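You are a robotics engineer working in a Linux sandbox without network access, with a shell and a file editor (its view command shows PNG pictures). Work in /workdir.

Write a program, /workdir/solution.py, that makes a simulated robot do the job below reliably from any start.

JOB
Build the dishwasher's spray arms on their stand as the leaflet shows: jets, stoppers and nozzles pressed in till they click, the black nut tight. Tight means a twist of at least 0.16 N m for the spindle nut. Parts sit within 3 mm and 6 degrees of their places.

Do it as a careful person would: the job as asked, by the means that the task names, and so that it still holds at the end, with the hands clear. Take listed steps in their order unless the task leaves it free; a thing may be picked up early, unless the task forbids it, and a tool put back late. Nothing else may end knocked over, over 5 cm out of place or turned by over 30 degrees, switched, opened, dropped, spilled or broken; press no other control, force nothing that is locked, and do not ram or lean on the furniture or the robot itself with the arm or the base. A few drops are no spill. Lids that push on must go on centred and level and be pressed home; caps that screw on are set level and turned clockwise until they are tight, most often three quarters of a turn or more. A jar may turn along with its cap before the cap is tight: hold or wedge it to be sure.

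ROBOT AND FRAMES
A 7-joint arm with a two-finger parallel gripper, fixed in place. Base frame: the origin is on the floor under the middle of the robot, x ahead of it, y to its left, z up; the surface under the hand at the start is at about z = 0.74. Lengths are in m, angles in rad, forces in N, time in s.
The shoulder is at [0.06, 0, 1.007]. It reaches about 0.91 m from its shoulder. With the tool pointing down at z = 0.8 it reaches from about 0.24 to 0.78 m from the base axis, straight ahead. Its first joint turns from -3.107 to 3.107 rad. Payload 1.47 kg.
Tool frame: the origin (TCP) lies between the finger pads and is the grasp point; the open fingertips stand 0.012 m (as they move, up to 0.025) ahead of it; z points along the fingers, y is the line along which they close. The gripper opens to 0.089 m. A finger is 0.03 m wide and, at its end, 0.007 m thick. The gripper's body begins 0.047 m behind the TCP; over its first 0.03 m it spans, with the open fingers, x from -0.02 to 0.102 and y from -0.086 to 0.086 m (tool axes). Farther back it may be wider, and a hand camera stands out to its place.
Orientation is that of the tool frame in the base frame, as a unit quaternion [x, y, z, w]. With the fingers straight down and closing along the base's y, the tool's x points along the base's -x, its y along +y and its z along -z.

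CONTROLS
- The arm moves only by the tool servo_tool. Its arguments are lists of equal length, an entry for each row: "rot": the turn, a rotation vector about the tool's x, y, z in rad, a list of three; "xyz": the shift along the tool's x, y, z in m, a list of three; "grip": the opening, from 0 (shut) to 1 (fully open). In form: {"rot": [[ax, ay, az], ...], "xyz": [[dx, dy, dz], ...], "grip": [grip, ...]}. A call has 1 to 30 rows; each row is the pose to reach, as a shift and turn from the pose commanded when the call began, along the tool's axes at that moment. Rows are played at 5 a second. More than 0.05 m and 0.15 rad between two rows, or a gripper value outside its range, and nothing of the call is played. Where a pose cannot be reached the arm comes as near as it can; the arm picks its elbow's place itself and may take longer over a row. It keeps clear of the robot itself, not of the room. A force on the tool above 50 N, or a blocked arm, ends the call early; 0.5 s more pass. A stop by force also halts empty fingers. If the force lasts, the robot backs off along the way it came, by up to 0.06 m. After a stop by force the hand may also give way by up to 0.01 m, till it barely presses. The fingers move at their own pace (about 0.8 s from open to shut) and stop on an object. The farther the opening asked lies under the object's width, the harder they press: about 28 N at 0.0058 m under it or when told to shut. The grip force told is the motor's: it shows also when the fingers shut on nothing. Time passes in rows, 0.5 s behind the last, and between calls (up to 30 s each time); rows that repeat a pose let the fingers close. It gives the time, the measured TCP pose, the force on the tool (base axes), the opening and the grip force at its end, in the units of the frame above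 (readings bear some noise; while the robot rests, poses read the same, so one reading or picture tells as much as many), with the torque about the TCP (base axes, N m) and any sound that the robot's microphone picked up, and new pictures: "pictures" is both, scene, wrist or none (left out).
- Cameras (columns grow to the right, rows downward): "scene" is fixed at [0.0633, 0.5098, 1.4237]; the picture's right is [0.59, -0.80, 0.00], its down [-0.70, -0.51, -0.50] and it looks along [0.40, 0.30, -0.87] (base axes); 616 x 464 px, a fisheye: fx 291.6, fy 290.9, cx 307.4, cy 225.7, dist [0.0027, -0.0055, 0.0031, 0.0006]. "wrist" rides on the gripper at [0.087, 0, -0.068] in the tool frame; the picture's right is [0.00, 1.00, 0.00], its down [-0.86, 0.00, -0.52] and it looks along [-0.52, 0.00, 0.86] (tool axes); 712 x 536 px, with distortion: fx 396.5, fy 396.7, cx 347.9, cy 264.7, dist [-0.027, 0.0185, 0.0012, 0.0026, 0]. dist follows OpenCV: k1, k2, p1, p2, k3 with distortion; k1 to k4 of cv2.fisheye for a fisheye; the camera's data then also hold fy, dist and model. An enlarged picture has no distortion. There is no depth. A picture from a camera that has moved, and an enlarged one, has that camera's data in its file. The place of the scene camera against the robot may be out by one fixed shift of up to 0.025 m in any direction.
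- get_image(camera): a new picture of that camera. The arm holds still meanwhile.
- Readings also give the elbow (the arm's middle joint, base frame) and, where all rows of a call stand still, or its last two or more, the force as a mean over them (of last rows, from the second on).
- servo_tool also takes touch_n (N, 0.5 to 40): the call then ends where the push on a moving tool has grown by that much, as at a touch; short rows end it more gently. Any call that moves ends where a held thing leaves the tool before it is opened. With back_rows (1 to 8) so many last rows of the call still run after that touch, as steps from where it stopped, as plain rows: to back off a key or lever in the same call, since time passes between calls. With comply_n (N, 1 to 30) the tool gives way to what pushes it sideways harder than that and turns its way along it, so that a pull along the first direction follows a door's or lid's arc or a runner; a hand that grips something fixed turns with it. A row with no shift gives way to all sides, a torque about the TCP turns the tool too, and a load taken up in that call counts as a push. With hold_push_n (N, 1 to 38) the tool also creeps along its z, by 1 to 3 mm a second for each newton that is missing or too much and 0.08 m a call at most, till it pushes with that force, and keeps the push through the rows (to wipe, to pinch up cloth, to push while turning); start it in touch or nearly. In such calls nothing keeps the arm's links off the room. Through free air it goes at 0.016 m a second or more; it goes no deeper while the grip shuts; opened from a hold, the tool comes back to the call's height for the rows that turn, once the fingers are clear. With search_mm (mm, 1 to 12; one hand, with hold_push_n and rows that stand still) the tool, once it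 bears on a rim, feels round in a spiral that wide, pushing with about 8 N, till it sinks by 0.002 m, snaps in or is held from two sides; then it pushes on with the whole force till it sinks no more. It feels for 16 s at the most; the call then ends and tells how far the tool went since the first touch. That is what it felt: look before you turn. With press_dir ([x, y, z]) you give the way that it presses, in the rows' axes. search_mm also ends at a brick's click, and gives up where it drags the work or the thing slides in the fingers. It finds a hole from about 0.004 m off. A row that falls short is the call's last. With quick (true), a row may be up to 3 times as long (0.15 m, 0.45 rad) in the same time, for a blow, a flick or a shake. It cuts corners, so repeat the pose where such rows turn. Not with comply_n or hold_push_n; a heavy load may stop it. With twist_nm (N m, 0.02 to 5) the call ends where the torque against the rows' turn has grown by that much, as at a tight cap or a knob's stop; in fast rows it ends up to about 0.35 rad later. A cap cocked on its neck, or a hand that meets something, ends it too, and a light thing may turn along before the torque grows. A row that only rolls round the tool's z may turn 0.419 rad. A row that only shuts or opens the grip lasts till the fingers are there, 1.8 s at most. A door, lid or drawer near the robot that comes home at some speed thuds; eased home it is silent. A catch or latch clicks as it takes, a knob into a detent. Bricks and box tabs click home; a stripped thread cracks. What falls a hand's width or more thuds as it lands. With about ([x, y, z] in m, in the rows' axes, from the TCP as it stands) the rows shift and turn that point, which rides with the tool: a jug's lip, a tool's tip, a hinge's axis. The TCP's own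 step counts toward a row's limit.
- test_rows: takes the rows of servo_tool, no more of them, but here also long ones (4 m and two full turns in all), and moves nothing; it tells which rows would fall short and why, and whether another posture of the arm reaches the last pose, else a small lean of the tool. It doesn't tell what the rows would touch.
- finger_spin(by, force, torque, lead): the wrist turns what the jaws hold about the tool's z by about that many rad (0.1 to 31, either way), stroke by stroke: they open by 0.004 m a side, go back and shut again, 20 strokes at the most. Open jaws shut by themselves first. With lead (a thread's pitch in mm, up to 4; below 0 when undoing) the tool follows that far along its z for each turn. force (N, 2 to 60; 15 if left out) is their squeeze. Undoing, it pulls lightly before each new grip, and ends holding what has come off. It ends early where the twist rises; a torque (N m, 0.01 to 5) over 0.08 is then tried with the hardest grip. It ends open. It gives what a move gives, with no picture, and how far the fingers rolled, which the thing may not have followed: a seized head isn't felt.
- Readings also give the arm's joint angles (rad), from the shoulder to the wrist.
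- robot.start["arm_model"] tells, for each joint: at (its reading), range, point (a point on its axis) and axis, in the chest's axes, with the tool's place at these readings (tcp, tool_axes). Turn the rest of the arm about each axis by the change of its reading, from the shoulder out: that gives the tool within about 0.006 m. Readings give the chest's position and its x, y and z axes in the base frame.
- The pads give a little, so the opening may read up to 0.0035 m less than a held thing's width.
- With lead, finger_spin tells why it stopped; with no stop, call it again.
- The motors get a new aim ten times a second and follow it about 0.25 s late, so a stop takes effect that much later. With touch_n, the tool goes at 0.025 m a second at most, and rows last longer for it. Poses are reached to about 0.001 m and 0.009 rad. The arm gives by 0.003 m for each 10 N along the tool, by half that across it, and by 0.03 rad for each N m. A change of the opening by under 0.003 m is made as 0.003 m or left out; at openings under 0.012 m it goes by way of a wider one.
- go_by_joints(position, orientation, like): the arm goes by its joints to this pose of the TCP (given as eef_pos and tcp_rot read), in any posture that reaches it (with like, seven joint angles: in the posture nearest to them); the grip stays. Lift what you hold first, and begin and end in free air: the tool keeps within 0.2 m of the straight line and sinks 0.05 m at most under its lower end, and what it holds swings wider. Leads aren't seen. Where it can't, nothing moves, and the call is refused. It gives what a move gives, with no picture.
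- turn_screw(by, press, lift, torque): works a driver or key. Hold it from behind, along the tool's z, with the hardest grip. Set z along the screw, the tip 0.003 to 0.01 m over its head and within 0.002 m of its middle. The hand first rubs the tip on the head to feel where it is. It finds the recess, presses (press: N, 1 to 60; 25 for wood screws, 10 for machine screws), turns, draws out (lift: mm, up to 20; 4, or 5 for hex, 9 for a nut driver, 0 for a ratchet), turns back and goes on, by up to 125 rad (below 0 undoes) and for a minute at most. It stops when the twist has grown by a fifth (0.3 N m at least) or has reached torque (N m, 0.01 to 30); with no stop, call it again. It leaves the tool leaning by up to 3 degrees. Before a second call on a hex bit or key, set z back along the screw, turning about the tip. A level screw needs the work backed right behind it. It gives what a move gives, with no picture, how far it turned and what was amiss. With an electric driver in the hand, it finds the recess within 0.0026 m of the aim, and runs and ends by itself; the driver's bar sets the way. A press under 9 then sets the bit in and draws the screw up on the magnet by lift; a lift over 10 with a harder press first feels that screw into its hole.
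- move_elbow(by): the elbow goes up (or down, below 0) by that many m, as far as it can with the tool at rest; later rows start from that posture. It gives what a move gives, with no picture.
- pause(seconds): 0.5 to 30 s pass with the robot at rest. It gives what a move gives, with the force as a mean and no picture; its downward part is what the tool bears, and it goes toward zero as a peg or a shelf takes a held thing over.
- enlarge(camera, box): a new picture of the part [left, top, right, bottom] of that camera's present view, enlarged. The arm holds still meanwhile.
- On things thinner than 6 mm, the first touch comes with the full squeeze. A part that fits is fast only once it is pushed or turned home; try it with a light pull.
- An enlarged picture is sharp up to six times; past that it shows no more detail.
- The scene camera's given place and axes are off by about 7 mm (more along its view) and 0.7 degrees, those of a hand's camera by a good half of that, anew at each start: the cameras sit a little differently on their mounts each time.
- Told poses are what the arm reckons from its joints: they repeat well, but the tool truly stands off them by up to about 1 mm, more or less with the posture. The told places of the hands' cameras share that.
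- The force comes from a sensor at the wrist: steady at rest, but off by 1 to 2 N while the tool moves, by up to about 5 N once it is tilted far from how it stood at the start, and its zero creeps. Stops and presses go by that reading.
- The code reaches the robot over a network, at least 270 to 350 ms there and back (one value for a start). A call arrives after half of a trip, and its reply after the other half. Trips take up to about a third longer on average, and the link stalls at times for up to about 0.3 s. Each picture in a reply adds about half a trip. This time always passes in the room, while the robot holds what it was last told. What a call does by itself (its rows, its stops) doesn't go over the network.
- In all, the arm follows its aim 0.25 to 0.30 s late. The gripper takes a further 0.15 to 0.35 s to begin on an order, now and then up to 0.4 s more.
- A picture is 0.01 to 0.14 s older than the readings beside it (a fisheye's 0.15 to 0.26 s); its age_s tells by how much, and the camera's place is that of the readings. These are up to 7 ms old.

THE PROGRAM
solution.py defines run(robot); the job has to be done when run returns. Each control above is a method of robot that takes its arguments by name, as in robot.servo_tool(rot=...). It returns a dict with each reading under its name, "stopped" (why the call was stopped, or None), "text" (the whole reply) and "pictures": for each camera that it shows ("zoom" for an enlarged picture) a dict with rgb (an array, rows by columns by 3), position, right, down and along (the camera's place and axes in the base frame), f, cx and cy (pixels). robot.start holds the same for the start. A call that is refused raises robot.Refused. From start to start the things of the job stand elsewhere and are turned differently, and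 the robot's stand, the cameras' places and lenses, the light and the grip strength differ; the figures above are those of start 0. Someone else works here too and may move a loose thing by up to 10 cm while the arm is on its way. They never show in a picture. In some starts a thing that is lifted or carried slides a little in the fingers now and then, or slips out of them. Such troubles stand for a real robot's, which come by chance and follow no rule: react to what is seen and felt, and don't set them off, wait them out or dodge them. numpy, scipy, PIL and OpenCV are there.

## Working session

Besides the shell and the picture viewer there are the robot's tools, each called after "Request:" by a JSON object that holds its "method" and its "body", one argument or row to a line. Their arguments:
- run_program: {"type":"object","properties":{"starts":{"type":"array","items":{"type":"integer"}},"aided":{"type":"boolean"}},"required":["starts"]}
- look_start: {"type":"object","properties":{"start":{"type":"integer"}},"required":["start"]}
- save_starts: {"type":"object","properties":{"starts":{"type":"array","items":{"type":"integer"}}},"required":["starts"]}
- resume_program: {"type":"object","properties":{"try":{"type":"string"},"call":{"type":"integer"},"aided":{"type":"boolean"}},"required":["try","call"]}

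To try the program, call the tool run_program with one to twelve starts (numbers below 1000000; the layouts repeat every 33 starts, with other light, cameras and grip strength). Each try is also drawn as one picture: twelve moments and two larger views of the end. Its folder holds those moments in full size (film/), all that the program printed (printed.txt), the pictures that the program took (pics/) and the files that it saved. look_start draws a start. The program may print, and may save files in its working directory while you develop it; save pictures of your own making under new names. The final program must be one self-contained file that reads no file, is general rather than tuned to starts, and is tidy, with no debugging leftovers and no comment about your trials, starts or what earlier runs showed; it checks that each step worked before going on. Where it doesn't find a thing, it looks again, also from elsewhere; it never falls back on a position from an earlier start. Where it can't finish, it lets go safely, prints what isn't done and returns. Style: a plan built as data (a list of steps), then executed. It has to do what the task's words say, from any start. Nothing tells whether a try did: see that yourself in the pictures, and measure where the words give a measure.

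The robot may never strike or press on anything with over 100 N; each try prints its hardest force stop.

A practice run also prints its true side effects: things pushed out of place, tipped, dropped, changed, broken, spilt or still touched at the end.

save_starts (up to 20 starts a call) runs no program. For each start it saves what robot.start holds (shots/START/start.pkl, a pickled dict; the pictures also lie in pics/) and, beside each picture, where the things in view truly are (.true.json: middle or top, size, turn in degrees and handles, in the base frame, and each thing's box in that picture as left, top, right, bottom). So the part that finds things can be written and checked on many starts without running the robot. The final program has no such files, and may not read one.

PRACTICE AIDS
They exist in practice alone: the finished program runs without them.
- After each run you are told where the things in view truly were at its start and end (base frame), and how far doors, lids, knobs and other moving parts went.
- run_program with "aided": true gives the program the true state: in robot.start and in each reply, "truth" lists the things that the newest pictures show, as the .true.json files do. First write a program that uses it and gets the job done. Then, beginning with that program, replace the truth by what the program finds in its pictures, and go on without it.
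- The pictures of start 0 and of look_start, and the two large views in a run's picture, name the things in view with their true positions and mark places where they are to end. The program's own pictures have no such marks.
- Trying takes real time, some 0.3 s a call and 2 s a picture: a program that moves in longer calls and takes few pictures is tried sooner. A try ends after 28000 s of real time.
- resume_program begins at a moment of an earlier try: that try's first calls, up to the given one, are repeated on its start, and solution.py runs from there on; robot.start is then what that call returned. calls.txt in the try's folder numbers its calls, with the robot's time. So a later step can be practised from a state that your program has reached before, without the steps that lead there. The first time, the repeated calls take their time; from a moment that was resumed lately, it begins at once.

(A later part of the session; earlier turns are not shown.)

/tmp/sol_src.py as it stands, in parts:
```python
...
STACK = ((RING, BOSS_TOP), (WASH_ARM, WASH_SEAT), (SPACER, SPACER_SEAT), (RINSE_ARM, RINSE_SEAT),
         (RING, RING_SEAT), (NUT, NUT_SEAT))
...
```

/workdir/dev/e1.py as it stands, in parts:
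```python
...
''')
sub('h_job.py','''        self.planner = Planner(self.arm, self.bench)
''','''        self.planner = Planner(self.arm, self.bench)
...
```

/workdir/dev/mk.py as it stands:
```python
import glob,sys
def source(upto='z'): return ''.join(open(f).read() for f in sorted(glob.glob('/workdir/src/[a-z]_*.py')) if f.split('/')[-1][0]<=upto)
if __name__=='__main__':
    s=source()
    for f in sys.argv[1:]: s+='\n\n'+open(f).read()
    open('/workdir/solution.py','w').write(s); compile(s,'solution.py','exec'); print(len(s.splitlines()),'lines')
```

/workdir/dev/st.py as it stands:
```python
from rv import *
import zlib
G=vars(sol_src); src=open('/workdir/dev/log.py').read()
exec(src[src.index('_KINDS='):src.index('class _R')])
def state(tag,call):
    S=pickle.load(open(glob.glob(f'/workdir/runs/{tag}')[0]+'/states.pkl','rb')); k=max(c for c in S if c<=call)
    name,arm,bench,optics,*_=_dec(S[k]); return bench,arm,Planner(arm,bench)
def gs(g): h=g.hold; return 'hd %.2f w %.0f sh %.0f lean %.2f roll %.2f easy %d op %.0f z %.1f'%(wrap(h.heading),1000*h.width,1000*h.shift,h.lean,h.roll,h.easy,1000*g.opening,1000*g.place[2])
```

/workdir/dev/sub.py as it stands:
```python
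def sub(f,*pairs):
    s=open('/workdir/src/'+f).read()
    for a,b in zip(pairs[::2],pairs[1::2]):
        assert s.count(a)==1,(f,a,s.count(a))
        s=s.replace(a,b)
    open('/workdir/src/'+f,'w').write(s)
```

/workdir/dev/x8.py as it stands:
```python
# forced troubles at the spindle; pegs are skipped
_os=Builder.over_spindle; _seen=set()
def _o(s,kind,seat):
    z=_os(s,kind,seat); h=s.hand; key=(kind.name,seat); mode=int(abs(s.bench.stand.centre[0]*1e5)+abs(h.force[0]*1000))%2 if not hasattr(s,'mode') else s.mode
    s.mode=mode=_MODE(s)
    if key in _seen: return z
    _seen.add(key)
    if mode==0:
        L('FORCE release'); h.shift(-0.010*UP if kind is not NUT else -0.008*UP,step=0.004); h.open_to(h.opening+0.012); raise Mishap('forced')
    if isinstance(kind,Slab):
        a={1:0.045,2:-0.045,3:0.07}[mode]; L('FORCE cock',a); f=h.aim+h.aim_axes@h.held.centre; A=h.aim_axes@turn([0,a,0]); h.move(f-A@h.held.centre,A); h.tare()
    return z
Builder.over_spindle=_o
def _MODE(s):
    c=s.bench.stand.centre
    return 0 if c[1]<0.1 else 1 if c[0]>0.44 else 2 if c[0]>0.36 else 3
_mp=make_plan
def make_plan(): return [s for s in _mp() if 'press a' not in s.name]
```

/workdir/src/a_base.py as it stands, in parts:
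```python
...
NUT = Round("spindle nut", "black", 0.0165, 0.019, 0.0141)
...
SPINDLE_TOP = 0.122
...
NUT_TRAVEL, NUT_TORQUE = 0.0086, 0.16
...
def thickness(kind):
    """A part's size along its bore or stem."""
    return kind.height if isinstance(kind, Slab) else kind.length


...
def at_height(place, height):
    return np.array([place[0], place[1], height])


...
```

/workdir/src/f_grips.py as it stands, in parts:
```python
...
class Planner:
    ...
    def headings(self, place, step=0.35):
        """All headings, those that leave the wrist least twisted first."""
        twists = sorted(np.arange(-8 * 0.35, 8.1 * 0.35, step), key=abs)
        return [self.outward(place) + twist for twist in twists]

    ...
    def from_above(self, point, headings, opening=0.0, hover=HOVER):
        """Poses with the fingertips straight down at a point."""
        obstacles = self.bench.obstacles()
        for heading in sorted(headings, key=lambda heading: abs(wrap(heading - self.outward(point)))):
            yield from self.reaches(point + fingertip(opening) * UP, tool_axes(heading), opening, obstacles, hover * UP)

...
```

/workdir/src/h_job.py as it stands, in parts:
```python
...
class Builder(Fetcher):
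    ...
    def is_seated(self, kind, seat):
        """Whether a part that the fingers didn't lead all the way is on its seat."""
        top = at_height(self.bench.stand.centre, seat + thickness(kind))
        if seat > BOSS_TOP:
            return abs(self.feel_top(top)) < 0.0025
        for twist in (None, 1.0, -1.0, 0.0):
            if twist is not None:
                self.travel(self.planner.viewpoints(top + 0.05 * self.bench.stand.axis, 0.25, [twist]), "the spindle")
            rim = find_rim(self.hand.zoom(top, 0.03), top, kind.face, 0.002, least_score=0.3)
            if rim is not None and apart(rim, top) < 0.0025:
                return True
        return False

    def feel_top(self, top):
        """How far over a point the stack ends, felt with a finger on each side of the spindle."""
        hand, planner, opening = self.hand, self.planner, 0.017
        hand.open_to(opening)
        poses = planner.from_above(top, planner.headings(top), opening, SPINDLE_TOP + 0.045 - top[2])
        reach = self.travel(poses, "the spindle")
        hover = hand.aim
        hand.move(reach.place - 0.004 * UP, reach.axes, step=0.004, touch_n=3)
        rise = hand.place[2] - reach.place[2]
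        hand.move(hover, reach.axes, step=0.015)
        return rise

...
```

```bash
cd /workdir; cat src/b_view.py src/c_find.py
```

```text
# ---------------------------------------------------------------------------------------------
# Pictures
# ---------------------------------------------------------------------------------------------

CAMERA_PLACE = np.array([0.087, 0.0, -0.068])
CAMERA_AXES = np.array([[0, 1, 0], [-0.8565, 0, -0.5162], [-0.5162, 0, 0.8565]]).T
CAMERA_DOWN = 0.54              # the lean at which the camera looks straight down
NEUTRAL = np.array([0.16, 0.11])
HUES = {"blue": (95, 160, 0.58), "red": (-22, 20, 0.85), "orange": (-60, -22, 0.72),
        "brass": (-105, -60, 0.8)}


@dataclass
class Optics:
    """What is learnt about the hand's camera and the table while the program runs."""
    mount: np.ndarray = field(default_factory=lambda: np.zeros(6))
    table_tint: np.ndarray = field(default_factory=lambda: np.zeros(3))
    table_height: float = TABLE_HEIGHT


class View:
    """A picture of the hand's camera, with the geometry to measure in it."""

    def __init__(self, picture, optics, opening=FULL_OPENING):
        self.picture, self.optics, self.opening, self.rgb = picture, optics, opening, picture["rgb"]
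        self.focal = np.array([picture["f"], picture.get("fy", picture["f"])])
        self.middle = np.array([picture["cx"], picture["cy"]])
        self.dist = np.array(picture.get("dist", np.zeros(5)), float)
        u, _, v = np.linalg.svd(np.array([picture[k] for k in ("right", "down", "along")]).T)
        self.told_axes = u @ v
        self.told_place = np.array(picture["position"], float)

    @property
    def place(self):
        shift = self.told_axes @ self.optics.mount[:3]
        return self.told_place + shift - self.optics.table_height * UP

    @property
    def axes(self):
        return self.told_axes @ turn(self.optics.mount[3:])

    def project(self, points):
        v = (np.asarray(points) - self.place) @ self.axes
        depth = np.maximum(v[..., 2], 1e-3)
        x, y = np.clip(v[..., 0] / depth, -2, 2), np.clip(v[..., 1] / depth, -2, 2)
        k1, k2, p1, p2, k3 = self.dist
        r = x * x + y * y
        gain = 1 + r * (k1 + r * (k2 + r * k3))
        return self.middle + self.focal * np.stack(
            [x * gain + 2 * p1 * x * y + p2 * (r + 2 * x * x),
             y * gain + 2 * p2 * x * y + p1 * (r + 2 * y * y)], -1)

    def cast(self, points, height):
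        """Where the rays through these points meet a level plane."""
        place = self.place
        rays = np.asarray(points) - place
        return place + rays * ((height - place[2]) / rays[..., 2:])

    def pixel_size(self, point):
        return np.linalg.norm(point - self.place) / self.focal[0]

    @property
    def tool(self):
        """The TCP and the tool's axes as the picture was taken."""
        axes = self.told_axes @ CAMERA_AXES.T
        return self.told_place - axes @ CAMERA_PLACE - self.optics.table_height * UP, axes

    def fingers(self):
        """The two fingers, as convex shapes."""
        tcp, axes = self.tool
        across = self.opening / 2 + np.array([-0.005, 0.02])
        return [tcp + grid([-0.021, 0.021], side * across, [-0.05, fingertip(self.opening) + 0.002]) @ axes.T
                for side in (-1, 1)]


def tint(rgb):
    """Red and blue against green, and the brightness, as logarithms."""
    log = np.log(rgb.astype(np.float32) + 8)
    return np.stack([log[..., 0] - log[..., 1], log[..., 2] - log[..., 1], log[..., 1]], -1)


def table_tint(views):
    """The commonest greenish colour in the pictures."""
    pixels = np.concatenate([tint(cv2.blur(v.rgb, (5, 5))[::5, ::5]).reshape(-1, 3) for v in views])
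    pixels = pixels[pixels[:, 2] > 4]
    bins = span(-0.45, 0.05, 0.0125)
    counts = cv2.GaussianBlur(np.histogram2d(pixels[:, 0], pixels[:, 1], (bins, bins))[0], (0, 0), 1)
    i, j = np.unravel_index(np.argmax(counts * np.clip(-bins[1:, None], 0, 0.12)), counts.shape)
    near = np.linalg.norm(pixels[:, :2] - [bins[i], bins[j]], axis=1) < 0.05
    return np.median(pixels[near], axis=0) if near.any() else np.zeros(3)


class Patch:
    """A square of a level plane, to be laid over pictures."""

    def __init__(self, centre, half, cell):
        self.centre, self.cell, self.half = np.array(centre, float), cell, int(half / cell)
        steps = np.arange(-self.half, self.half + 1) * cell
        x, y = np.meshgrid(steps, steps)
        self.points = self.centre + np.stack([x, y, 0 * x], -1)

    def cells(self, points):
        return (np.asarray(points)[..., :2] - self.centre[:2]) / self.cell + self.half

    def blank(self):
        return np.zeros(self.points.shape[:2], np.uint8)

    def fill(self, image, points, value=255):
        hull = cv2.convexHull(np.round(16 * self.cells(points)).astype(np.int32))
        return cv2.fillConvexPoly(image, hull, value, cv2.LINE_8, 4)

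    def read(self, image, points):
        return map_coordinates(image, self.cells(points).T[::-1], order=1)


class Overlay(Patch):
    """A patch as one view shows it, with its colours told against the table's."""

    def __init__(self, view, centre, half, cell):
        super().__init__(centre, half, cell)
        self.view, self.pixels = view, view.project(self.points).astype(np.float32)
        blur = max(0.8, 0.5 * cell / view.pixel_size(at_height(view.place, 0)))
        rgb = cv2.remap(cv2.GaussianBlur(view.rgb, (0, 0), blur), self.pixels, None, cv2.INTER_LINEAR)
        self.tints = tint(rgb) - view.optics.table_tint.astype(np.float32)

    def shown(self, hidden=()):
        """The cells in the picture that neither a finger nor one of these convex shapes covers."""
        view = self.view
        mask = cv2.remap(np.ones(view.rgb.shape[:2], np.uint8), self.pixels, None, cv2.INTER_NEAREST)
        for shape in [*view.fingers(), *hidden]:
            below = np.minimum(shape, [np.inf, np.inf, view.place[2] - 0.005])
            self.fill(mask, view.cast(below, self.centre[2]), 0)
        return mask > 0


def ramp(x, low, high):
    return np.clip((x - low) / (high - low), 0, 1).astype(np.float32)


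def not_table(tints):
    greyer = ramp(tints[..., :2] @ NEUTRAL / (NEUTRAL @ NEUTRAL), 0.48, 0.72)
    return np.maximum.reduce([greyer, ramp(np.abs(tints[..., 1]), 0.12, 0.25), ramp(tints[..., 2], 0.34, 0.42)])


def likeness(tints, colour):
    """How far each cell has the named colour, from 0 to 1."""
    a, b = tints[..., 0] - NEUTRAL[0], tints[..., 1] - NEUTRAL[1]
    strength = np.hypot(a, b)
    if colour in HUES:
        low, high, full = HUES[colour]
        hue = np.degrees(np.arctan2(b, a))
        return ramp(strength, 0.3 * full, 0.55 * full) * (hue > low) * (hue < high)
    light = ramp(tints[..., 2], -0.15, -0.02)
    return not_table(tints) * ramp(strength, 0.16, 0.11) * (light if colour == "white" else 1 - light)


def sample(image, pixels):
    flat = pixels.reshape(-1, 1, 2).astype(np.float32)
    rows = np.resize(flat, (-(-len(flat) // 1024), 1024, 2))
    values = cv2.remap(image, rows, None, cv2.INTER_LINEAR, borderMode=cv2.BORDER_REPLICATE)
    return values.reshape(-1, *image.shape[2:])[:len(flat)].reshape(*pixels.shape[:-1], -1)


def outline_pixels(view, points, tangents):
    """Where the points of an outline show, and the outline's normals there."""
    pixels = view.project(points)
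    along = view.project(points + 1e-4 * tangents) - pixels
    normals = along[..., ::-1] * [1, -1]
    return pixels, normals / np.linalg.norm(normals, axis=-1, keepdims=True)


def nearest_edges(image, pixels, normals, reach):
    """The strongest edge across each point of an outline, and how sure it is."""
    steps = np.linspace(-reach, reach, 41)
    profile = sample(image, pixels[:, None] + steps[:, None] * normals[:, None])
    slope = np.linalg.norm(np.gradient(profile, steps, axis=1), axis=2)
    peak = np.argmax(slope * np.exp(-0.5 * (steps / reach) ** 2), axis=1)
    top = slope[np.arange(len(peak)), peak]
    weight = np.clip(slope - 0.6 * top[:, None], 0, None) + 1e-9
    weight *= np.abs(steps - steps[peak, None]) < 2.5
    shift = weight @ steps / weight.sum(1)
    return pixels + shift[:, None] * normals, top / (top + 2.0) * (np.abs(steps[peak]) < reach)


def fit_outline(views, outline, spread, reaches, noise=0.6):
    """Fits outline(x) -> (points, tangents) to the pictures' edges; x is 0 give or take spread.

    Returns x and the share of the outline that lies on an edge.
    """
    images = [cv2.GaussianBlur(v.rgb.astype(np.float32), (0, 0), 0.8) for v in views]
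    spread = np.asarray(spread, float)
    x = np.zeros(len(spread))
    for reach in reaches:
        edges = []
        for view, image in zip(views, images):
            pixels, normals = outline_pixels(view, *outline(x))
            edges.append((normals, *nearest_edges(image, pixels, normals, reach)))

        def misfit(y):
            points = outline(y)[0]
            return np.concatenate([((view.project(points) - found) * normals).sum(1) / noise
                                   for view, (normals, found, _) in zip(views, edges)])

        sure = np.concatenate([e[2] for e in edges])
        soft = max(1.0, reach / noise / 6)
        for _ in range(3):
            weight = sure / np.sqrt(1 + (misfit(x) / soft) ** 2)
            x = least_squares(lambda y: np.r_[weight * misfit(y), y / spread], x,
                              x_scale=spread, max_nfev=4).x
    return x, np.mean((np.abs(misfit(x)) < 2) & (sure > 0.3))


class Edges:
    """The directions of a picture's edges, at the coarseness of `cell` about a point."""

    def __init__(self, view, point, cell):
        self.view, self.scale = view, min(1.0, view.pixel_size(point) / cell)
        image = cv2.resize(view.rgb, None, fx=self.scale, fy=self.scale, interpolation=cv2.INTER_AREA)
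        image = cv2.GaussianBlur(image.astype(np.float32), (0, 0), 1.0)
        gx, gy = cv2.Sobel(image, cv2.CV_32F, 1, 0), cv2.Sobel(image, cv2.CV_32F, 0, 1)
        xx, yy, xy = (gx * gx).sum(2), (gy * gy).sum(2), (gx * gy).sum(2)
        self.field = np.dstack([xx - yy, 2 * xy]) / (xx + yy + 30.0 ** 2)[..., None]

    def scores(self, outlines, tangents):
        """How well each of some like outlines runs along edges, from -1 to 1."""
        normals = outline_pixels(self.view, outlines.mean(0), tangents)[1]
        doubled = np.c_[normals[:, 0] ** 2 - normals[:, 1] ** 2, 2 * normals.prod(1)]
        pixels = (self.view.project(outlines) + 0.5) * self.scale - 0.5
        return (sample(self.field, pixels) * doubled).sum(2).mean(1)


def rings(axis, radii, count):
    """Points on one or more circles round an axis."""
    return np.multiply.outer(radii, circle(axis, count)).reshape(-1, 3)


def best_rim(view, centres, axes, radii, cell=0.0002):
    """Where circles of these radii run best along edges: the score, their centre and their axis."""
    edges, best = Edges(view, centres.mean(0), cell), (-1.0, None, None)
    for axis in axes:
        spokes = rings(axis, radii, 32)
        scores = edges.scores(centres[:, None] + spokes, np.cross(axis, spokes))
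        if scores.max() > best[0]:
            best = (scores.max(), centres[np.argmax(scores)], axis)
    return best


def fit_rim(views, centre, axis, radii, shifts, tilts=()):
    """Fits circles that may shift and tilt together by about the given vectors."""
    shifts, tilts = np.reshape(shifts, (-1, 3)), np.reshape(tilts, (-1, 3))
    spokes = rings(axis, radii, 72)
    tangents = np.cross(axis, spokes)

    def pose(x):
        return centre + x[:len(shifts)] @ shifts, turn(x[len(shifts):] @ tilts)

    def outline(x):
        middle, tilt = pose(x)
        return middle + spokes @ tilt.T, tangents @ tilt.T

    reach = max(2.5, 0.0005 / views[-1].pixel_size(centre))
    x, share = fit_outline(views, outline, np.ones(len(shifts) + len(tilts)),
                           (reach, max(2.5, reach / 2), 2.5))
    middle, tilt = pose(x)
    return middle, tilt @ axis, share


def finger_outline():
    """Straight edges of the fully open fingers as the camera sees them, and their outward sides."""
    rows = []
    for s in (1, -1):
        rows += [((0.01569, s * 0.05243, z), (0, 0, 1), (0, s, 0)) for z in span(-0.0025, 0.0075, 0.0015)]
        rows += [((0.01569, s * y, 0.01031), (0, 1, 0), (0, 0, 1)) for y in span(0.0486, 0.0514, 0.0007)]
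        rows += [((x, s * 0.04517, 0.01118), (1, 0, 0), (0, -s, 0)) for x in span(-0.009, 0.009, 0.002)]
        rows += [((-0.01504, s * 0.04517, z), (0, 0, 1), (0, -s, 0)) for z in span(-0.012, 0.006, 0.0017)]
    return [np.array(column, float) for column in zip(*rows)]


def find_mount(views):
    """How the camera sits off its told place, from where the open fingers show in the pictures."""
    image = np.median([v.rgb[..., 1] for v in views], axis=0).astype(np.float32)
    optics = Optics(table_height=0.0)
    told = dict(zip(("right", "down", "along"), CAMERA_AXES.T), position=CAMERA_PLACE)
    view = View({**views[0].picture, **told}, optics)
    points, tangents, outward = finger_outline()
    spread = np.array([0.004, 0.004, 0.005, 0.006, 0.006, 0.006])

    def shown(mount):
        optics.mount = mount
        pixels, normals = outline_pixels(view, points, tangents)
        sides = np.sign(((view.project(points + 1e-3 * outward) - pixels) * normals).sum(1))
        return pixels, normals * sides[:, None]

    found, normals = shown(np.zeros(6))
    log = cv2.GaussianBlur(np.log(image + 5), (0, 0), 1.5)
    shifts = grid(np.arange(-40, 41), np.arange(-40, 41))[:, None]
    for pixels, out in zip(np.split(found, 2), np.split(normals, 2)):
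        contrast = sample(log, pixels + shifts + 2 * out) - sample(log, pixels + shifts - 2 * out)
        pixels += shifts[np.argmax(contrast.sum((1, 2)))]
    mount = least_squares(lambda m: np.r_[(shown(m)[0] - found).ravel(), m / spread],
                          np.zeros(6), x_scale=spread).x
    image = cv2.GaussianBlur(image, (0, 0), 0.7)
    for reach in (5, 3):
        pixels, normals = shown(mount)
        steps = span(-reach, reach, 0.25)
        slope = np.gradient(sample(image, pixels[:, None] + steps[:, None] * normals[:, None])[..., 0], axis=1)
        weight = np.clip(slope - 0.4 * slope.max(1, keepdims=True), 0, None) + 1e-9
        found = pixels + normals * (weight @ steps / weight.sum(1))[:, None]
        mount = least_squares(
            lambda m: np.r_[((shown(m)[0] - found) * normals).sum(1) / 0.15, m / spread],
            mount, x_scale=spread, loss="soft_l1").x
    return mount


def square_mount(optics, sightings):
    """Turns the camera's mount about the fingertips till some (view, place) agree.  Returns that place."""
    mount, places = optics.mount, np.array([place for _, place in sightings])
    pixels = [view.project(place) for view, place in sightings]
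    pivot = CAMERA_AXES.T @ ([0.0, 0.0, 0.008] - CAMERA_PLACE)

    def misfit(x):
        tilt = np.array([x[0], x[1], 0.0])
        optics.mount = mount + np.r_[np.cross(pivot, tilt), tilt]
        place = places.mean(0) + [x[2], x[3], 0.0]
        errors = [(view.project(place) - pixel) * view.pixel_size(place) for (view, _), pixel in zip(sightings, pixels)]
        return np.r_[np.ravel(errors) / 0.0003, x[:2] / 0.005]

    x = least_squares(misfit, np.zeros(4), x_scale=0.003).x
    misfit(x)
    return places.mean(0) + [x[2], x[3], 0.0]


# ---------------------------------------------------------------------------------------------
# Finding things on the table
# ---------------------------------------------------------------------------------------------


class Chart:
    """Several views laid together on the table: +1 where a thing is, -1 on the bare table."""

    def __init__(self, views, centre, half, hidden=(), cell=0.003):
        self.patch = Patch(at_height(centre, 0.01), half, cell)
        self.signs = self.patch.blank().astype(np.float32)
        self.bare = self.signs > 0
        nearest = np.full(self.signs.shape, np.inf)
        for view in views:
            overlay = Overlay(view, self.patch.centre, half, cell)
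            solid, shown = not_table(overlay.tints), overlay.shown(hidden)
            slant = np.linalg.norm(self.patch.points - view.place, axis=2) / view.place[2]
            better = shown & (slant < nearest)
            self.signs[better], nearest[better] = 2 * solid[better] - 1, slant[better]
            self.bare |= shown & (solid < 0.3)
        self.table = self.patch.blank()
        side = int(0.025 / cell)
        wide = cv2.erode(self.bare.astype(np.uint8), np.ones((side, side), np.uint8), borderValue=0)
        if wide.any():
            cv2.fillConvexPoly(self.table, cv2.convexHull(cv2.findNonZero(wide)), 1)
            self.table = cv2.dilate(self.table, np.ones((side, side), np.uint8))
        self.signs *= self.table

    @staticmethod
    def stencil(kind):
        """Points on a slab and round it, with weights that score 1 for a perfect match."""
        band, (x, y) = 0.012, (kind.length / 2, kind.width / 2)
        points = grid(span(-x - band, x + band, 0.002), span(-y - band, y + band, 0.001))
        inside = (np.abs(points) < [x, y]).all(1) | (np.hypot(*points.T) < kind.hub)
        around = ~inside & ((points[:, 1] < y) | (kind is not LEAFLET))
        return points, 0.5 * inside / inside.sum() - 0.5 * around / around.sum()

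    def score(self, kind, x, y, angle):
        points, weights = self.stencil(kind)
        return weights @ self.patch.read(self.signs, points @ turn(angle * UP)[:2, :2].T + [x, y])

    def locate(self, kind):
        """The best place for a slab on the chart, and its score."""
        points, weights = self.stencil(kind)
        cell, best = self.patch.cell, (-1.0,)
        half = int(np.hypot(*points.T).max() / cell) + 1
        padded = cv2.copyMakeBorder(self.signs, half, half, half, half, cv2.BORDER_CONSTANT)
        for angle in np.arange(0, 2 * np.pi if kind is LEAFLET else np.pi, 0.07):
            cells = np.round(points @ turn(angle * UP)[:2, :2].T / cell).astype(int) + half
            template = np.zeros((2 * half + 1, 2 * half + 1), np.float32)
            np.add.at(template, (cells[:, 1], cells[:, 0]), weights)
            _, score, _, (i, j) = cv2.minMaxLoc(cv2.matchTemplate(padded, template, cv2.TM_CCORR))
            if score > best[0]:
                best = (score, *self.patch.points[j, i, :2], angle)
        return self.refine(Thing(kind, at_height(best[1:3], kind.height / 2), level(best[3])))

    def refine(self, thing):
        x, score = climb(lambda x: self.score(thing.kind, *x),
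                         [*thing.centre[:2], bearing(thing.axis)], [0.003, 0.003, 0.03])
        return Thing(thing.kind, at_height(x, thing.centre[2]), level(x[2])), score

    def erase(self, shape):
        self.patch.fill(self.signs, shape, 0)

    def shows_gone(self, slab):
        """Whether much bare table shows where the slab should be."""
        points, weights = self.stencil(slab.kind)
        inside = points[weights > 0] @ np.array([slab.axis, slab.across]) + slab.centre
        return np.mean(self.patch.read(self.signs, inside) < -0.5) > 0.2


def climb(score, start, steps):
    """The local maximum of a score."""
    start, steps = np.array(start), np.array(steps)
    simplex = np.vstack([np.zeros(len(start)), np.eye(len(start))])
    best = minimize(lambda x: -score(start + x * steps), simplex[0], method="Nelder-Mead",
                    options={"initial_simplex": simplex, "xatol": 0.03, "fatol": 1.0})
    return start + best.x * steps, -best.fun


def disc(radius):
    size = 2 * int(round(radius)) + 1
    return cv2.getStructuringElement(cv2.MORPH_ELLIPSE, (size, size))


def corners(slab, margin=0.0, extra_height=0.0):
    x, y, z = np.array([slab.kind.length, slab.kind.width, slab.kind.height]) / 2
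    local = grid([-x - margin, x + margin], [-y - margin, y + margin], [-z, z + extra_height])
    return slab.centre + local @ np.array([slab.axis, slab.across, UP])


def covers(slab, point, margin=0.0):
    offset = point - slab.centre
    return (abs(offset @ slab.axis) < slab.kind.length / 2 + margin
            and abs(offset @ slab.across) < slab.kind.width / 2 + margin)


def shells(kind, centre, axis):
    """The convex pieces of a turned part, each as points on its rims."""
    spokes, foot = circle(axis, 16), centre - axis * kind.length / 2
    if kind.stem:
        pieces = [[(0.0, 0.65 * kind.stem), (0.002, kind.stem), (kind.stem_length, kind.stem)],
                  [(kind.stem_length, 0.96 * kind.radius), (kind.length - 0.004, 0.96 * kind.radius),
                   (kind.length, kind.face)]]
    else:
        chamfer = kind.radius - kind.face
        pieces = [[(0.0, kind.radius), (kind.length - chamfer, kind.radius), (kind.length, kind.face)]]
    return [np.concatenate([foot + h * axis + r * spokes for h, r in piece]) for piece in pieces]


def resting(kind, place, axis, support):
    """A part at rest on its support; a peg with its head up has its stem in a hole."""
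    height = kind.length / 2 - kind.stem_length * (axis[2] > 0) if abs(axis[2]) > 0.7 else 0.96 * kind.radius
    return Thing(kind, at_height(place, support + height), axis)


def resting_axes(kind, support):
    """The ways in which a part may rest; only the boards have holes for a peg's stem."""
    lying = [level(angle) for angle in np.arange(0, 2 * np.pi, np.pi / 12)]
    if kind.stem:
        return [UP if support == JET_BOARD.height else -UP] + lying
    return [UP] + lying * (kind is SPACER)


def share_shown(view, part, hidden):
    patch = Overlay(view, part.centre, 0.06, 0.001)
    points = np.concatenate(shells(part.kind, part.centre, part.axis))
    return patch.read(np.float32(patch.shown(hidden)), view.cast(points, part.centre[2])).mean()


def fit_part(view, kind, near, support, hidden, axes=None):
    """The pose of a small part about `near`, from its outline.  Returns it with a score up to 1."""
    cell = max(0.0003, 0.8 * view.pixel_size(near))
    patch = Overlay(view, at_height(near, support + 0.008), kind.length + kind.radius + 0.014, cell)
    shown = patch.shown(hidden)
    signs = (2 * likeness(patch.tints, kind.colour) - 1) * shown
    band = disc((0.0012 if kind.colour in HUES else 0.006) / cell)

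    def weights(part):
        body, top = patch.blank(), part.centre + part.axis * kind.length / 2
        for shell in shells(kind, part.centre, part.axis):
            patch.fill(body, view.cast(shell, patch.centre[2]), 1)
        around = cv2.dilate(body, band) - body
        if kind is NUT:         # its sides mirror the table
            body = patch.fill(patch.blank(), view.cast(top + 0.0155 * circle(UP), patch.centre[2]), 1)
        elif kind.bore and not part.lying:
            patch.fill(body, view.cast(top + kind.bore * circle(UP), patch.centre[2]), 0)
        return (body - np.float32(0.7) * around) / np.float32(body.sum() + 0.7 * around.sum() + 1)

    def match(part):
        weight = weights(part)
        return np.sum(weight * signs) / max(np.abs(weight[shown]).sum(), 0.7)

    trials, reach = [], int(0.008 / cell)
    for axis in axes or resting_axes(kind, support):
        template = weights(resting(kind, near, axis, support))[reach:-reach, reach:-reach]
        _, score, _, at = cv2.minMaxLoc(cv2.matchTemplate(signs, template, cv2.TM_CCORR))
        trials.append((score, near[:2] + (np.array(at) - reach) * cell, axis))
    fits = []
    for _, place, axis in trials[:1] + sorted(trials[1:], key=lambda trial: -trial[0])[:3]:
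        def part(x):
            return resting(kind, x, turn(x[2] * UP) @ axis, support)

        x, score = climb(lambda x: match(part(x)), [*place, 0.0], [0.001, 0.001, 0.12])
        fits.append((replace(part(x), seen_from=np.linalg.norm(view.place - near)), score))
    return max(fits, key=lambda fit: fit[1] + 0.06 * fit[0].axis[2])


def spot_parts(overlay, kind, hidden, table, identify):
    """The small parts of a kind in a wide view; `identify` turns a rough place into a part or None."""
    radius = kind.radius / overlay.cell

    def share(image, kernel):
        return cv2.filter2D(image, -1, np.float32(kernel) / kernel.sum())

    mask = likeness(overlay.tints, kind.colour) * overlay.shown(hidden)
    allowed = table & cv2.erode(np.uint8(overlay.shown()), disc(1.5 * radius))
    if kind.colour not in HUES:
        allowed &= share(mask, disc(2 * radius)) < 0.38
    for _ in range(12):
        _, most, _, (i, j) = cv2.minMaxLoc(share(mask, disc(0.9 * radius)) * allowed)
        if most < 0.45:
            return
        cv2.circle(allowed, (i, j), int(radius), 0, -1)
        part = identify(overlay.points[j, i])
        if part is not None:
            for shell in shells(kind, part.centre, part.axis):
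                overlay.fill(mask, overlay.view.cast(shell, overlay.centre[2]), 0)
            yield part


def measure_stand(view, stand):
    """The stand's direction from the long edges of its plate."""
    local = grid(span(-0.185, 0.185, 0.005), [-PLATE.width / 2, PLATE.width / 2], [PLATE.height / 2])

    def outline(x):
        axis = turn(x[1] * UP) @ stand.axis
        points = stand.centre + x[0] * stand.across + local @ np.array([axis, np.cross(UP, axis), UP])
        return points, np.tile(axis, (len(points), 1))

    x, _ = fit_outline([view], outline, [0.004, 0.03], (6, 3), 0.3)
    return Thing(PLATE, stand.centre + x[0] * stand.across, turn(x[1] * UP) @ stand.axis)


def find_rim(view, near, radius, reach, cell=0.0002, least_score=0.35):
    """A level circle at the height of `near` and within reach of it, or None."""
    steps = span(-reach, reach, 1.5 * cell)
    score, centre, _ = best_rim(view, near + grid(steps, steps, [0.0]), [UP], radius, cell)
    if score < least_score:
        return None
    return fit_rim([view], centre, UP, radius, 0.002 * np.eye(3)[:2])[0]


def measure_rinse_arm(view, arm):
    """The direction of the rinse arm on the spindle, the one nearer to that known, or None."""
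    along = np.r_[span(-0.135, -0.03, 0.004), span(0.03, 0.135, 0.004)]
    local = grid(along, [-RINSE_ARM.width / 2, RINSE_ARM.width / 2], [RINSE_ARM.height / 2])

    def outline(angle, shift=0.0):
        axes = turn(angle * UP)
        return arm.centre + (local + [0, shift, 0]) @ axes.T, np.tile(axes[:, 0], (len(local), 1))

    edges, best = Edges(view, arm.centre, 0.0007), (0.4, None, None)
    shifts = span(-0.002, 0.002, 0.001)
    for angle in bearing(arm.axis) + span(-np.pi / 2, np.pi / 2, 0.008):
        scores = edges.scores(np.array([outline(angle, s)[0] for s in shifts]), outline(angle)[1])
        if scores.max() > best[0]:
            best = (scores.max(), angle, shifts[np.argmax(scores)])
    if best[1] is None:
        return None
    x, _ = fit_outline([view], lambda x: outline(best[1] + x[0], best[2] + x[1]), [0.01, 0.002], (3,))
    return level(best[1] + x[0])


def measure_held(view, centre, axis, radii):
    """The held part's top, looked for about its expected centre and axis, all in the tool's frame.

    Between the pads a part can only slide and turn in their plane.
    """
    tcp, axes = view.tool
    x, y, z = axes.T
    centre, axis = tcp + axes @ centre, axes @ axis

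    def search(reach, tilt):
        steps = span(-reach, reach, 0.0004)
        centres = centre + grid(steps, [-0.0003, 0.0003], steps) @ axes.T
        return best_rim(view, centres, [turn(a * y) @ axis for a in span(-tilt, tilt, 0.09)], radii)

    best = search(0.0025, 0.09)
    if best[0] < 0.6:
        farther = search(0.009, 0.45)
        best = farther if farther[0] > best[0] + 0.12 else best
    if best[0] < 0.4:
        return None
    sides = [0.1 * y, 0.03 * np.cross(y, best[2])]
    middle, normal, share = fit_rim([view], best[1], best[2], radii, [0.002 * x, 0.001 * y, 0.002 * z], sides)
    return (axes.T @ (middle - tcp), axes.T @ normal) if share > 0.4 else None
```

```bash
cd /workdir/dev; python3 - <<'E'
from sub import sub
sub('h_job.py','''            return abs(self.feel_top(top)) < 0.0025
''','''            return abs(self.feel_top(top, 0.024 if isinstance(kind, Slab) else 0.017)) < 0.0025
''','''    def feel_top(self, top):
''','''    def feel_top(self, top, opening=0.017):
''','''        hand, planner, opening = self.hand, self.planner, 0.017
''','''        hand, planner = self.hand, self.planner
''')
E
python3 mk.py log.py x8.py; export OMP_NUM_THREADS=1; python3 - <<'E'
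from st import *
for tag,c in (('046_start34',114),('046_start33',110),('046_start35',110),('046_start97',90)):
    b,arm,pl=state(tag,c)
    for k,(kind,seat) in enumerate(STACK):
        if k==0: continue
        b.stacked=k; b.slabs.pop(kind,None)
        top=at_height(b.stand.centre,seat+thickness(kind)+NUT_TRAVEL*(kind is NUT))
        op=0.024 if isinstance(kind,Slab) else 0.017
        print(tag,kind.name,len(list(islice(pl.from_above(top,pl.headings(top),op,SPINDLE_TOP+0.045-top[2]),5))),end=' | ')
    print()
E
```

```text
2356 lines
046_start34 wash arm 5 | 046_start34 spacer 5 | 046_start34 rinse arm 5 | 046_start34 bearing ring 5 | 046_start34 spindle nut 5 | 
046_start33 wash arm 5 | 046_start33 spacer 5 | 046_start33 rinse arm 5 | 046_start33 bearing ring 5 | 046_start33 spindle nut 5 | 
046_start35 wash arm 5 | 046_start35 spacer 5 | 046_start35 rinse arm 5 | 046_start35 bearing ring 5 | 046_start35 spindle nut 5 | 
046_start97 wash arm 5 | 046_start97 spacer 5 | 046_start97 rinse arm 5 | 046_start97 bearing ring 5 | 046_start97 spindle nut 5 | 
```

Request:
{"method": "run_program", "body": {
  "starts": [34,67]
}}

```text
start 34: the program ran to its end; ended at 869 s after 389 calls; force stops 0; side effects: none; picture: runs/047_start34/film.png
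truly, at the start (base frame, m): bearing ring middle [0.459, -0.397, 0.744], turned 88.0 degrees; wash arm middle [0.702, 0.05, 0.749], turned -86.0 degrees; spacer middle [0.642, -0.271, 0.753], turned 99.0 degrees; rinse arm middle [0.478, 0.034, 0.748], turned -88.0 degrees; bearing ring middle [0.527, -0.16, 0.744], turned 145.0 degrees; wash jet middle [0.53, 0.043, 0.748], turned 160.0 degrees; wash jet middle [0.618, 0.068, 0.756], turned -38.0 degrees; wash jet middle [0.532, 0.216, 0.748], turned 49.0 degrees; wash jet middle [0.837, 0.24, 0.748], turned -29.0 degrees; wash jet middle [0.558, 0.406, 0.748], turned 13.0 degrees; wash jet middle [0.813, 0.311, 0.748], turned -32.0 degrees; flush stopper middle [0.646, 0.395, 0.748], turned 162.0 degrees; flush stopper middle [0.443, 0.375, 0.748], turned 3.0 degrees; rinse nozzle middle [0.622, -0.004, 0.755], turned -47.0 degrees; rinse nozzle middle [0.538, -0.227, 0.747], turned -158.0 degrees; rinse nozzle middle [0.668, -0.386, 0.747], turned -38.0 degrees
truly, at the end (base frame, m): bearing ring middle [0.59, 0.0, 0.843], turned 136.0 degrees; wash arm middle [0.59, 0.0, 0.788], turned -90.0 degrees; spacer middle [0.59, -0.001, 0.81], turned 142.0 degrees; rinse arm middle [0.59, 0.0, 0.831], turned -179.0 degrees; wash jet middle [0.53, 0.043, 0.748], turned 160.0 degrees; wash jet middle [0.679, -0.202, 0.749], turned -108.0 degrees; wash jet middle [0.532, 0.216, 0.748], turned 49.0 degrees; wash jet middle [0.837, 0.24, 0.748], turned -29.0 degrees; wash jet middle [0.813, 0.311, 0.748], turned -32.0 degrees; flush stopper middle [0.443, 0.375, 0.748], turned 3.0 degrees; rinse nozzle middle [0.657, -0.06, 0.747], turned -176.0 degrees; rinse nozzle middle [0.538, -0.227, 0.747], turned -158.0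 degrees; rinse nozzle middle [0.668, -0.386, 0.747], turned -38.0 degrees; rinse nozzle middle [0.447, -0.16, 0.747], turned 151.0 degrees; spindle nut middle [0.59, 0.0, 0.859], turned -170.0 degrees; nozzle board middle [0.535, -0.3, 0.747], turned -90.0 degrees
put the bearing ring on the spindle: forced
put the wash arm on the spindle: forced
put the spacer on the spindle: forced
put the rinse arm on the spindle: forced
put the bearing ring on the spindle: forced
put the spindle nut on the spindle: forced
The spray arms are built.

start 67: the program ran to its end; ended at 855 s after 377 calls; force stops 0; side effects: none; picture: runs/047_start67/film.png
truly, at the start (base frame, m): bearing ring middle [0.459, -0.397, 0.744], turned 88.0 degrees; wash arm middle [0.702, 0.05, 0.749], turned -86.0 degrees; spacer middle [0.642, -0.271, 0.753], turned 99.0 degrees; rinse arm middle [0.478, 0.034, 0.748], turned -88.0 degrees; bearing ring middle [0.527, -0.16, 0.744], turned 145.0 degrees; wash jet middle [0.53, 0.043, 0.748], turned 160.0 degrees; wash jet middle [0.618, 0.068, 0.756], turned -38.0 degrees; wash jet middle [0.532, 0.216, 0.748], turned 49.0 degrees; wash jet middle [0.837, 0.24, 0.748], turned -29.0 degrees; wash jet middle [0.558, 0.406, 0.748], turned 13.0 degrees; wash jet middle [0.813, 0.311, 0.748], turned -32.0 degrees; flush stopper middle [0.646, 0.395, 0.748], turned 162.0 degrees; flush stopper middle [0.443, 0.375, 0.748], turned 3.0 degrees; rinse nozzle middle [0.622, -0.004, 0.755], turned -47.0 degrees; rinse nozzle middle [0.538, -0.227, 0.747], turned -158.0 degrees; rinse nozzle middle [0.668, -0.386, 0.747], turned -38.0 degrees
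truly, at the end (base frame, m): bearing ring middle [0.59, 0.0, 0.843], turned 134.0 degrees; wash arm middle [0.59, 0.0, 0.788], turned -90.0 degrees; spacer middle [0.59, 0.0, 0.81], turned 113.0 degrees; rinse arm middle [0.59, 0.0, 0.831], turned 180.0 degrees; wash jet middle [0.53, 0.043, 0.748], turned 160.0 degrees; wash jet middle [0.439, 0.242, 0.749], turned 122.0 degrees; wash jet middle [0.532, 0.216, 0.748], turned 49.0 degrees; wash jet middle [0.837, 0.24, 0.748], turned -29.0 degrees; wash jet middle [0.558, 0.406, 0.748], turned 13.0 degrees; wash jet middle [0.813, 0.311, 0.748], turned -32.0 degrees; flush stopper middle [0.646, 0.395, 0.748], turned 162.0 degrees; flush stopper middle [0.443, 0.375, 0.748], turned 3.0 degrees; rinse nozzle middle [0.679, -0.204, 0.747], turned -107.0 degrees; rinse nozzle middle [0.538, -0.227, 0.747], turned -158.0 degrees; rinse nozzle middle [0.668, -0.386, 0.747], turned -38.0 degrees; rinse nozzle middle [0.447, -0.16, 0.747], turned 151.0 degrees
put the bearing ring on the spindle: forced
put the wash arm on the spindle: forced
put the spacer on the spindle: forced
put the rinse arm on the spindle: forced
put the bearing ring on the spindle: forced
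put the spindle nut on the spindle: forced
The spray arms are built.
```

```bash
cd /workdir/dev; python3 mk.py log.py; rm -rf ../src_048; cp -r ../src ../src_048; df -h /workdir | tail -1
```

```text
2336 lines
/dev/vda        252G  7.6G   74G  10% /
```

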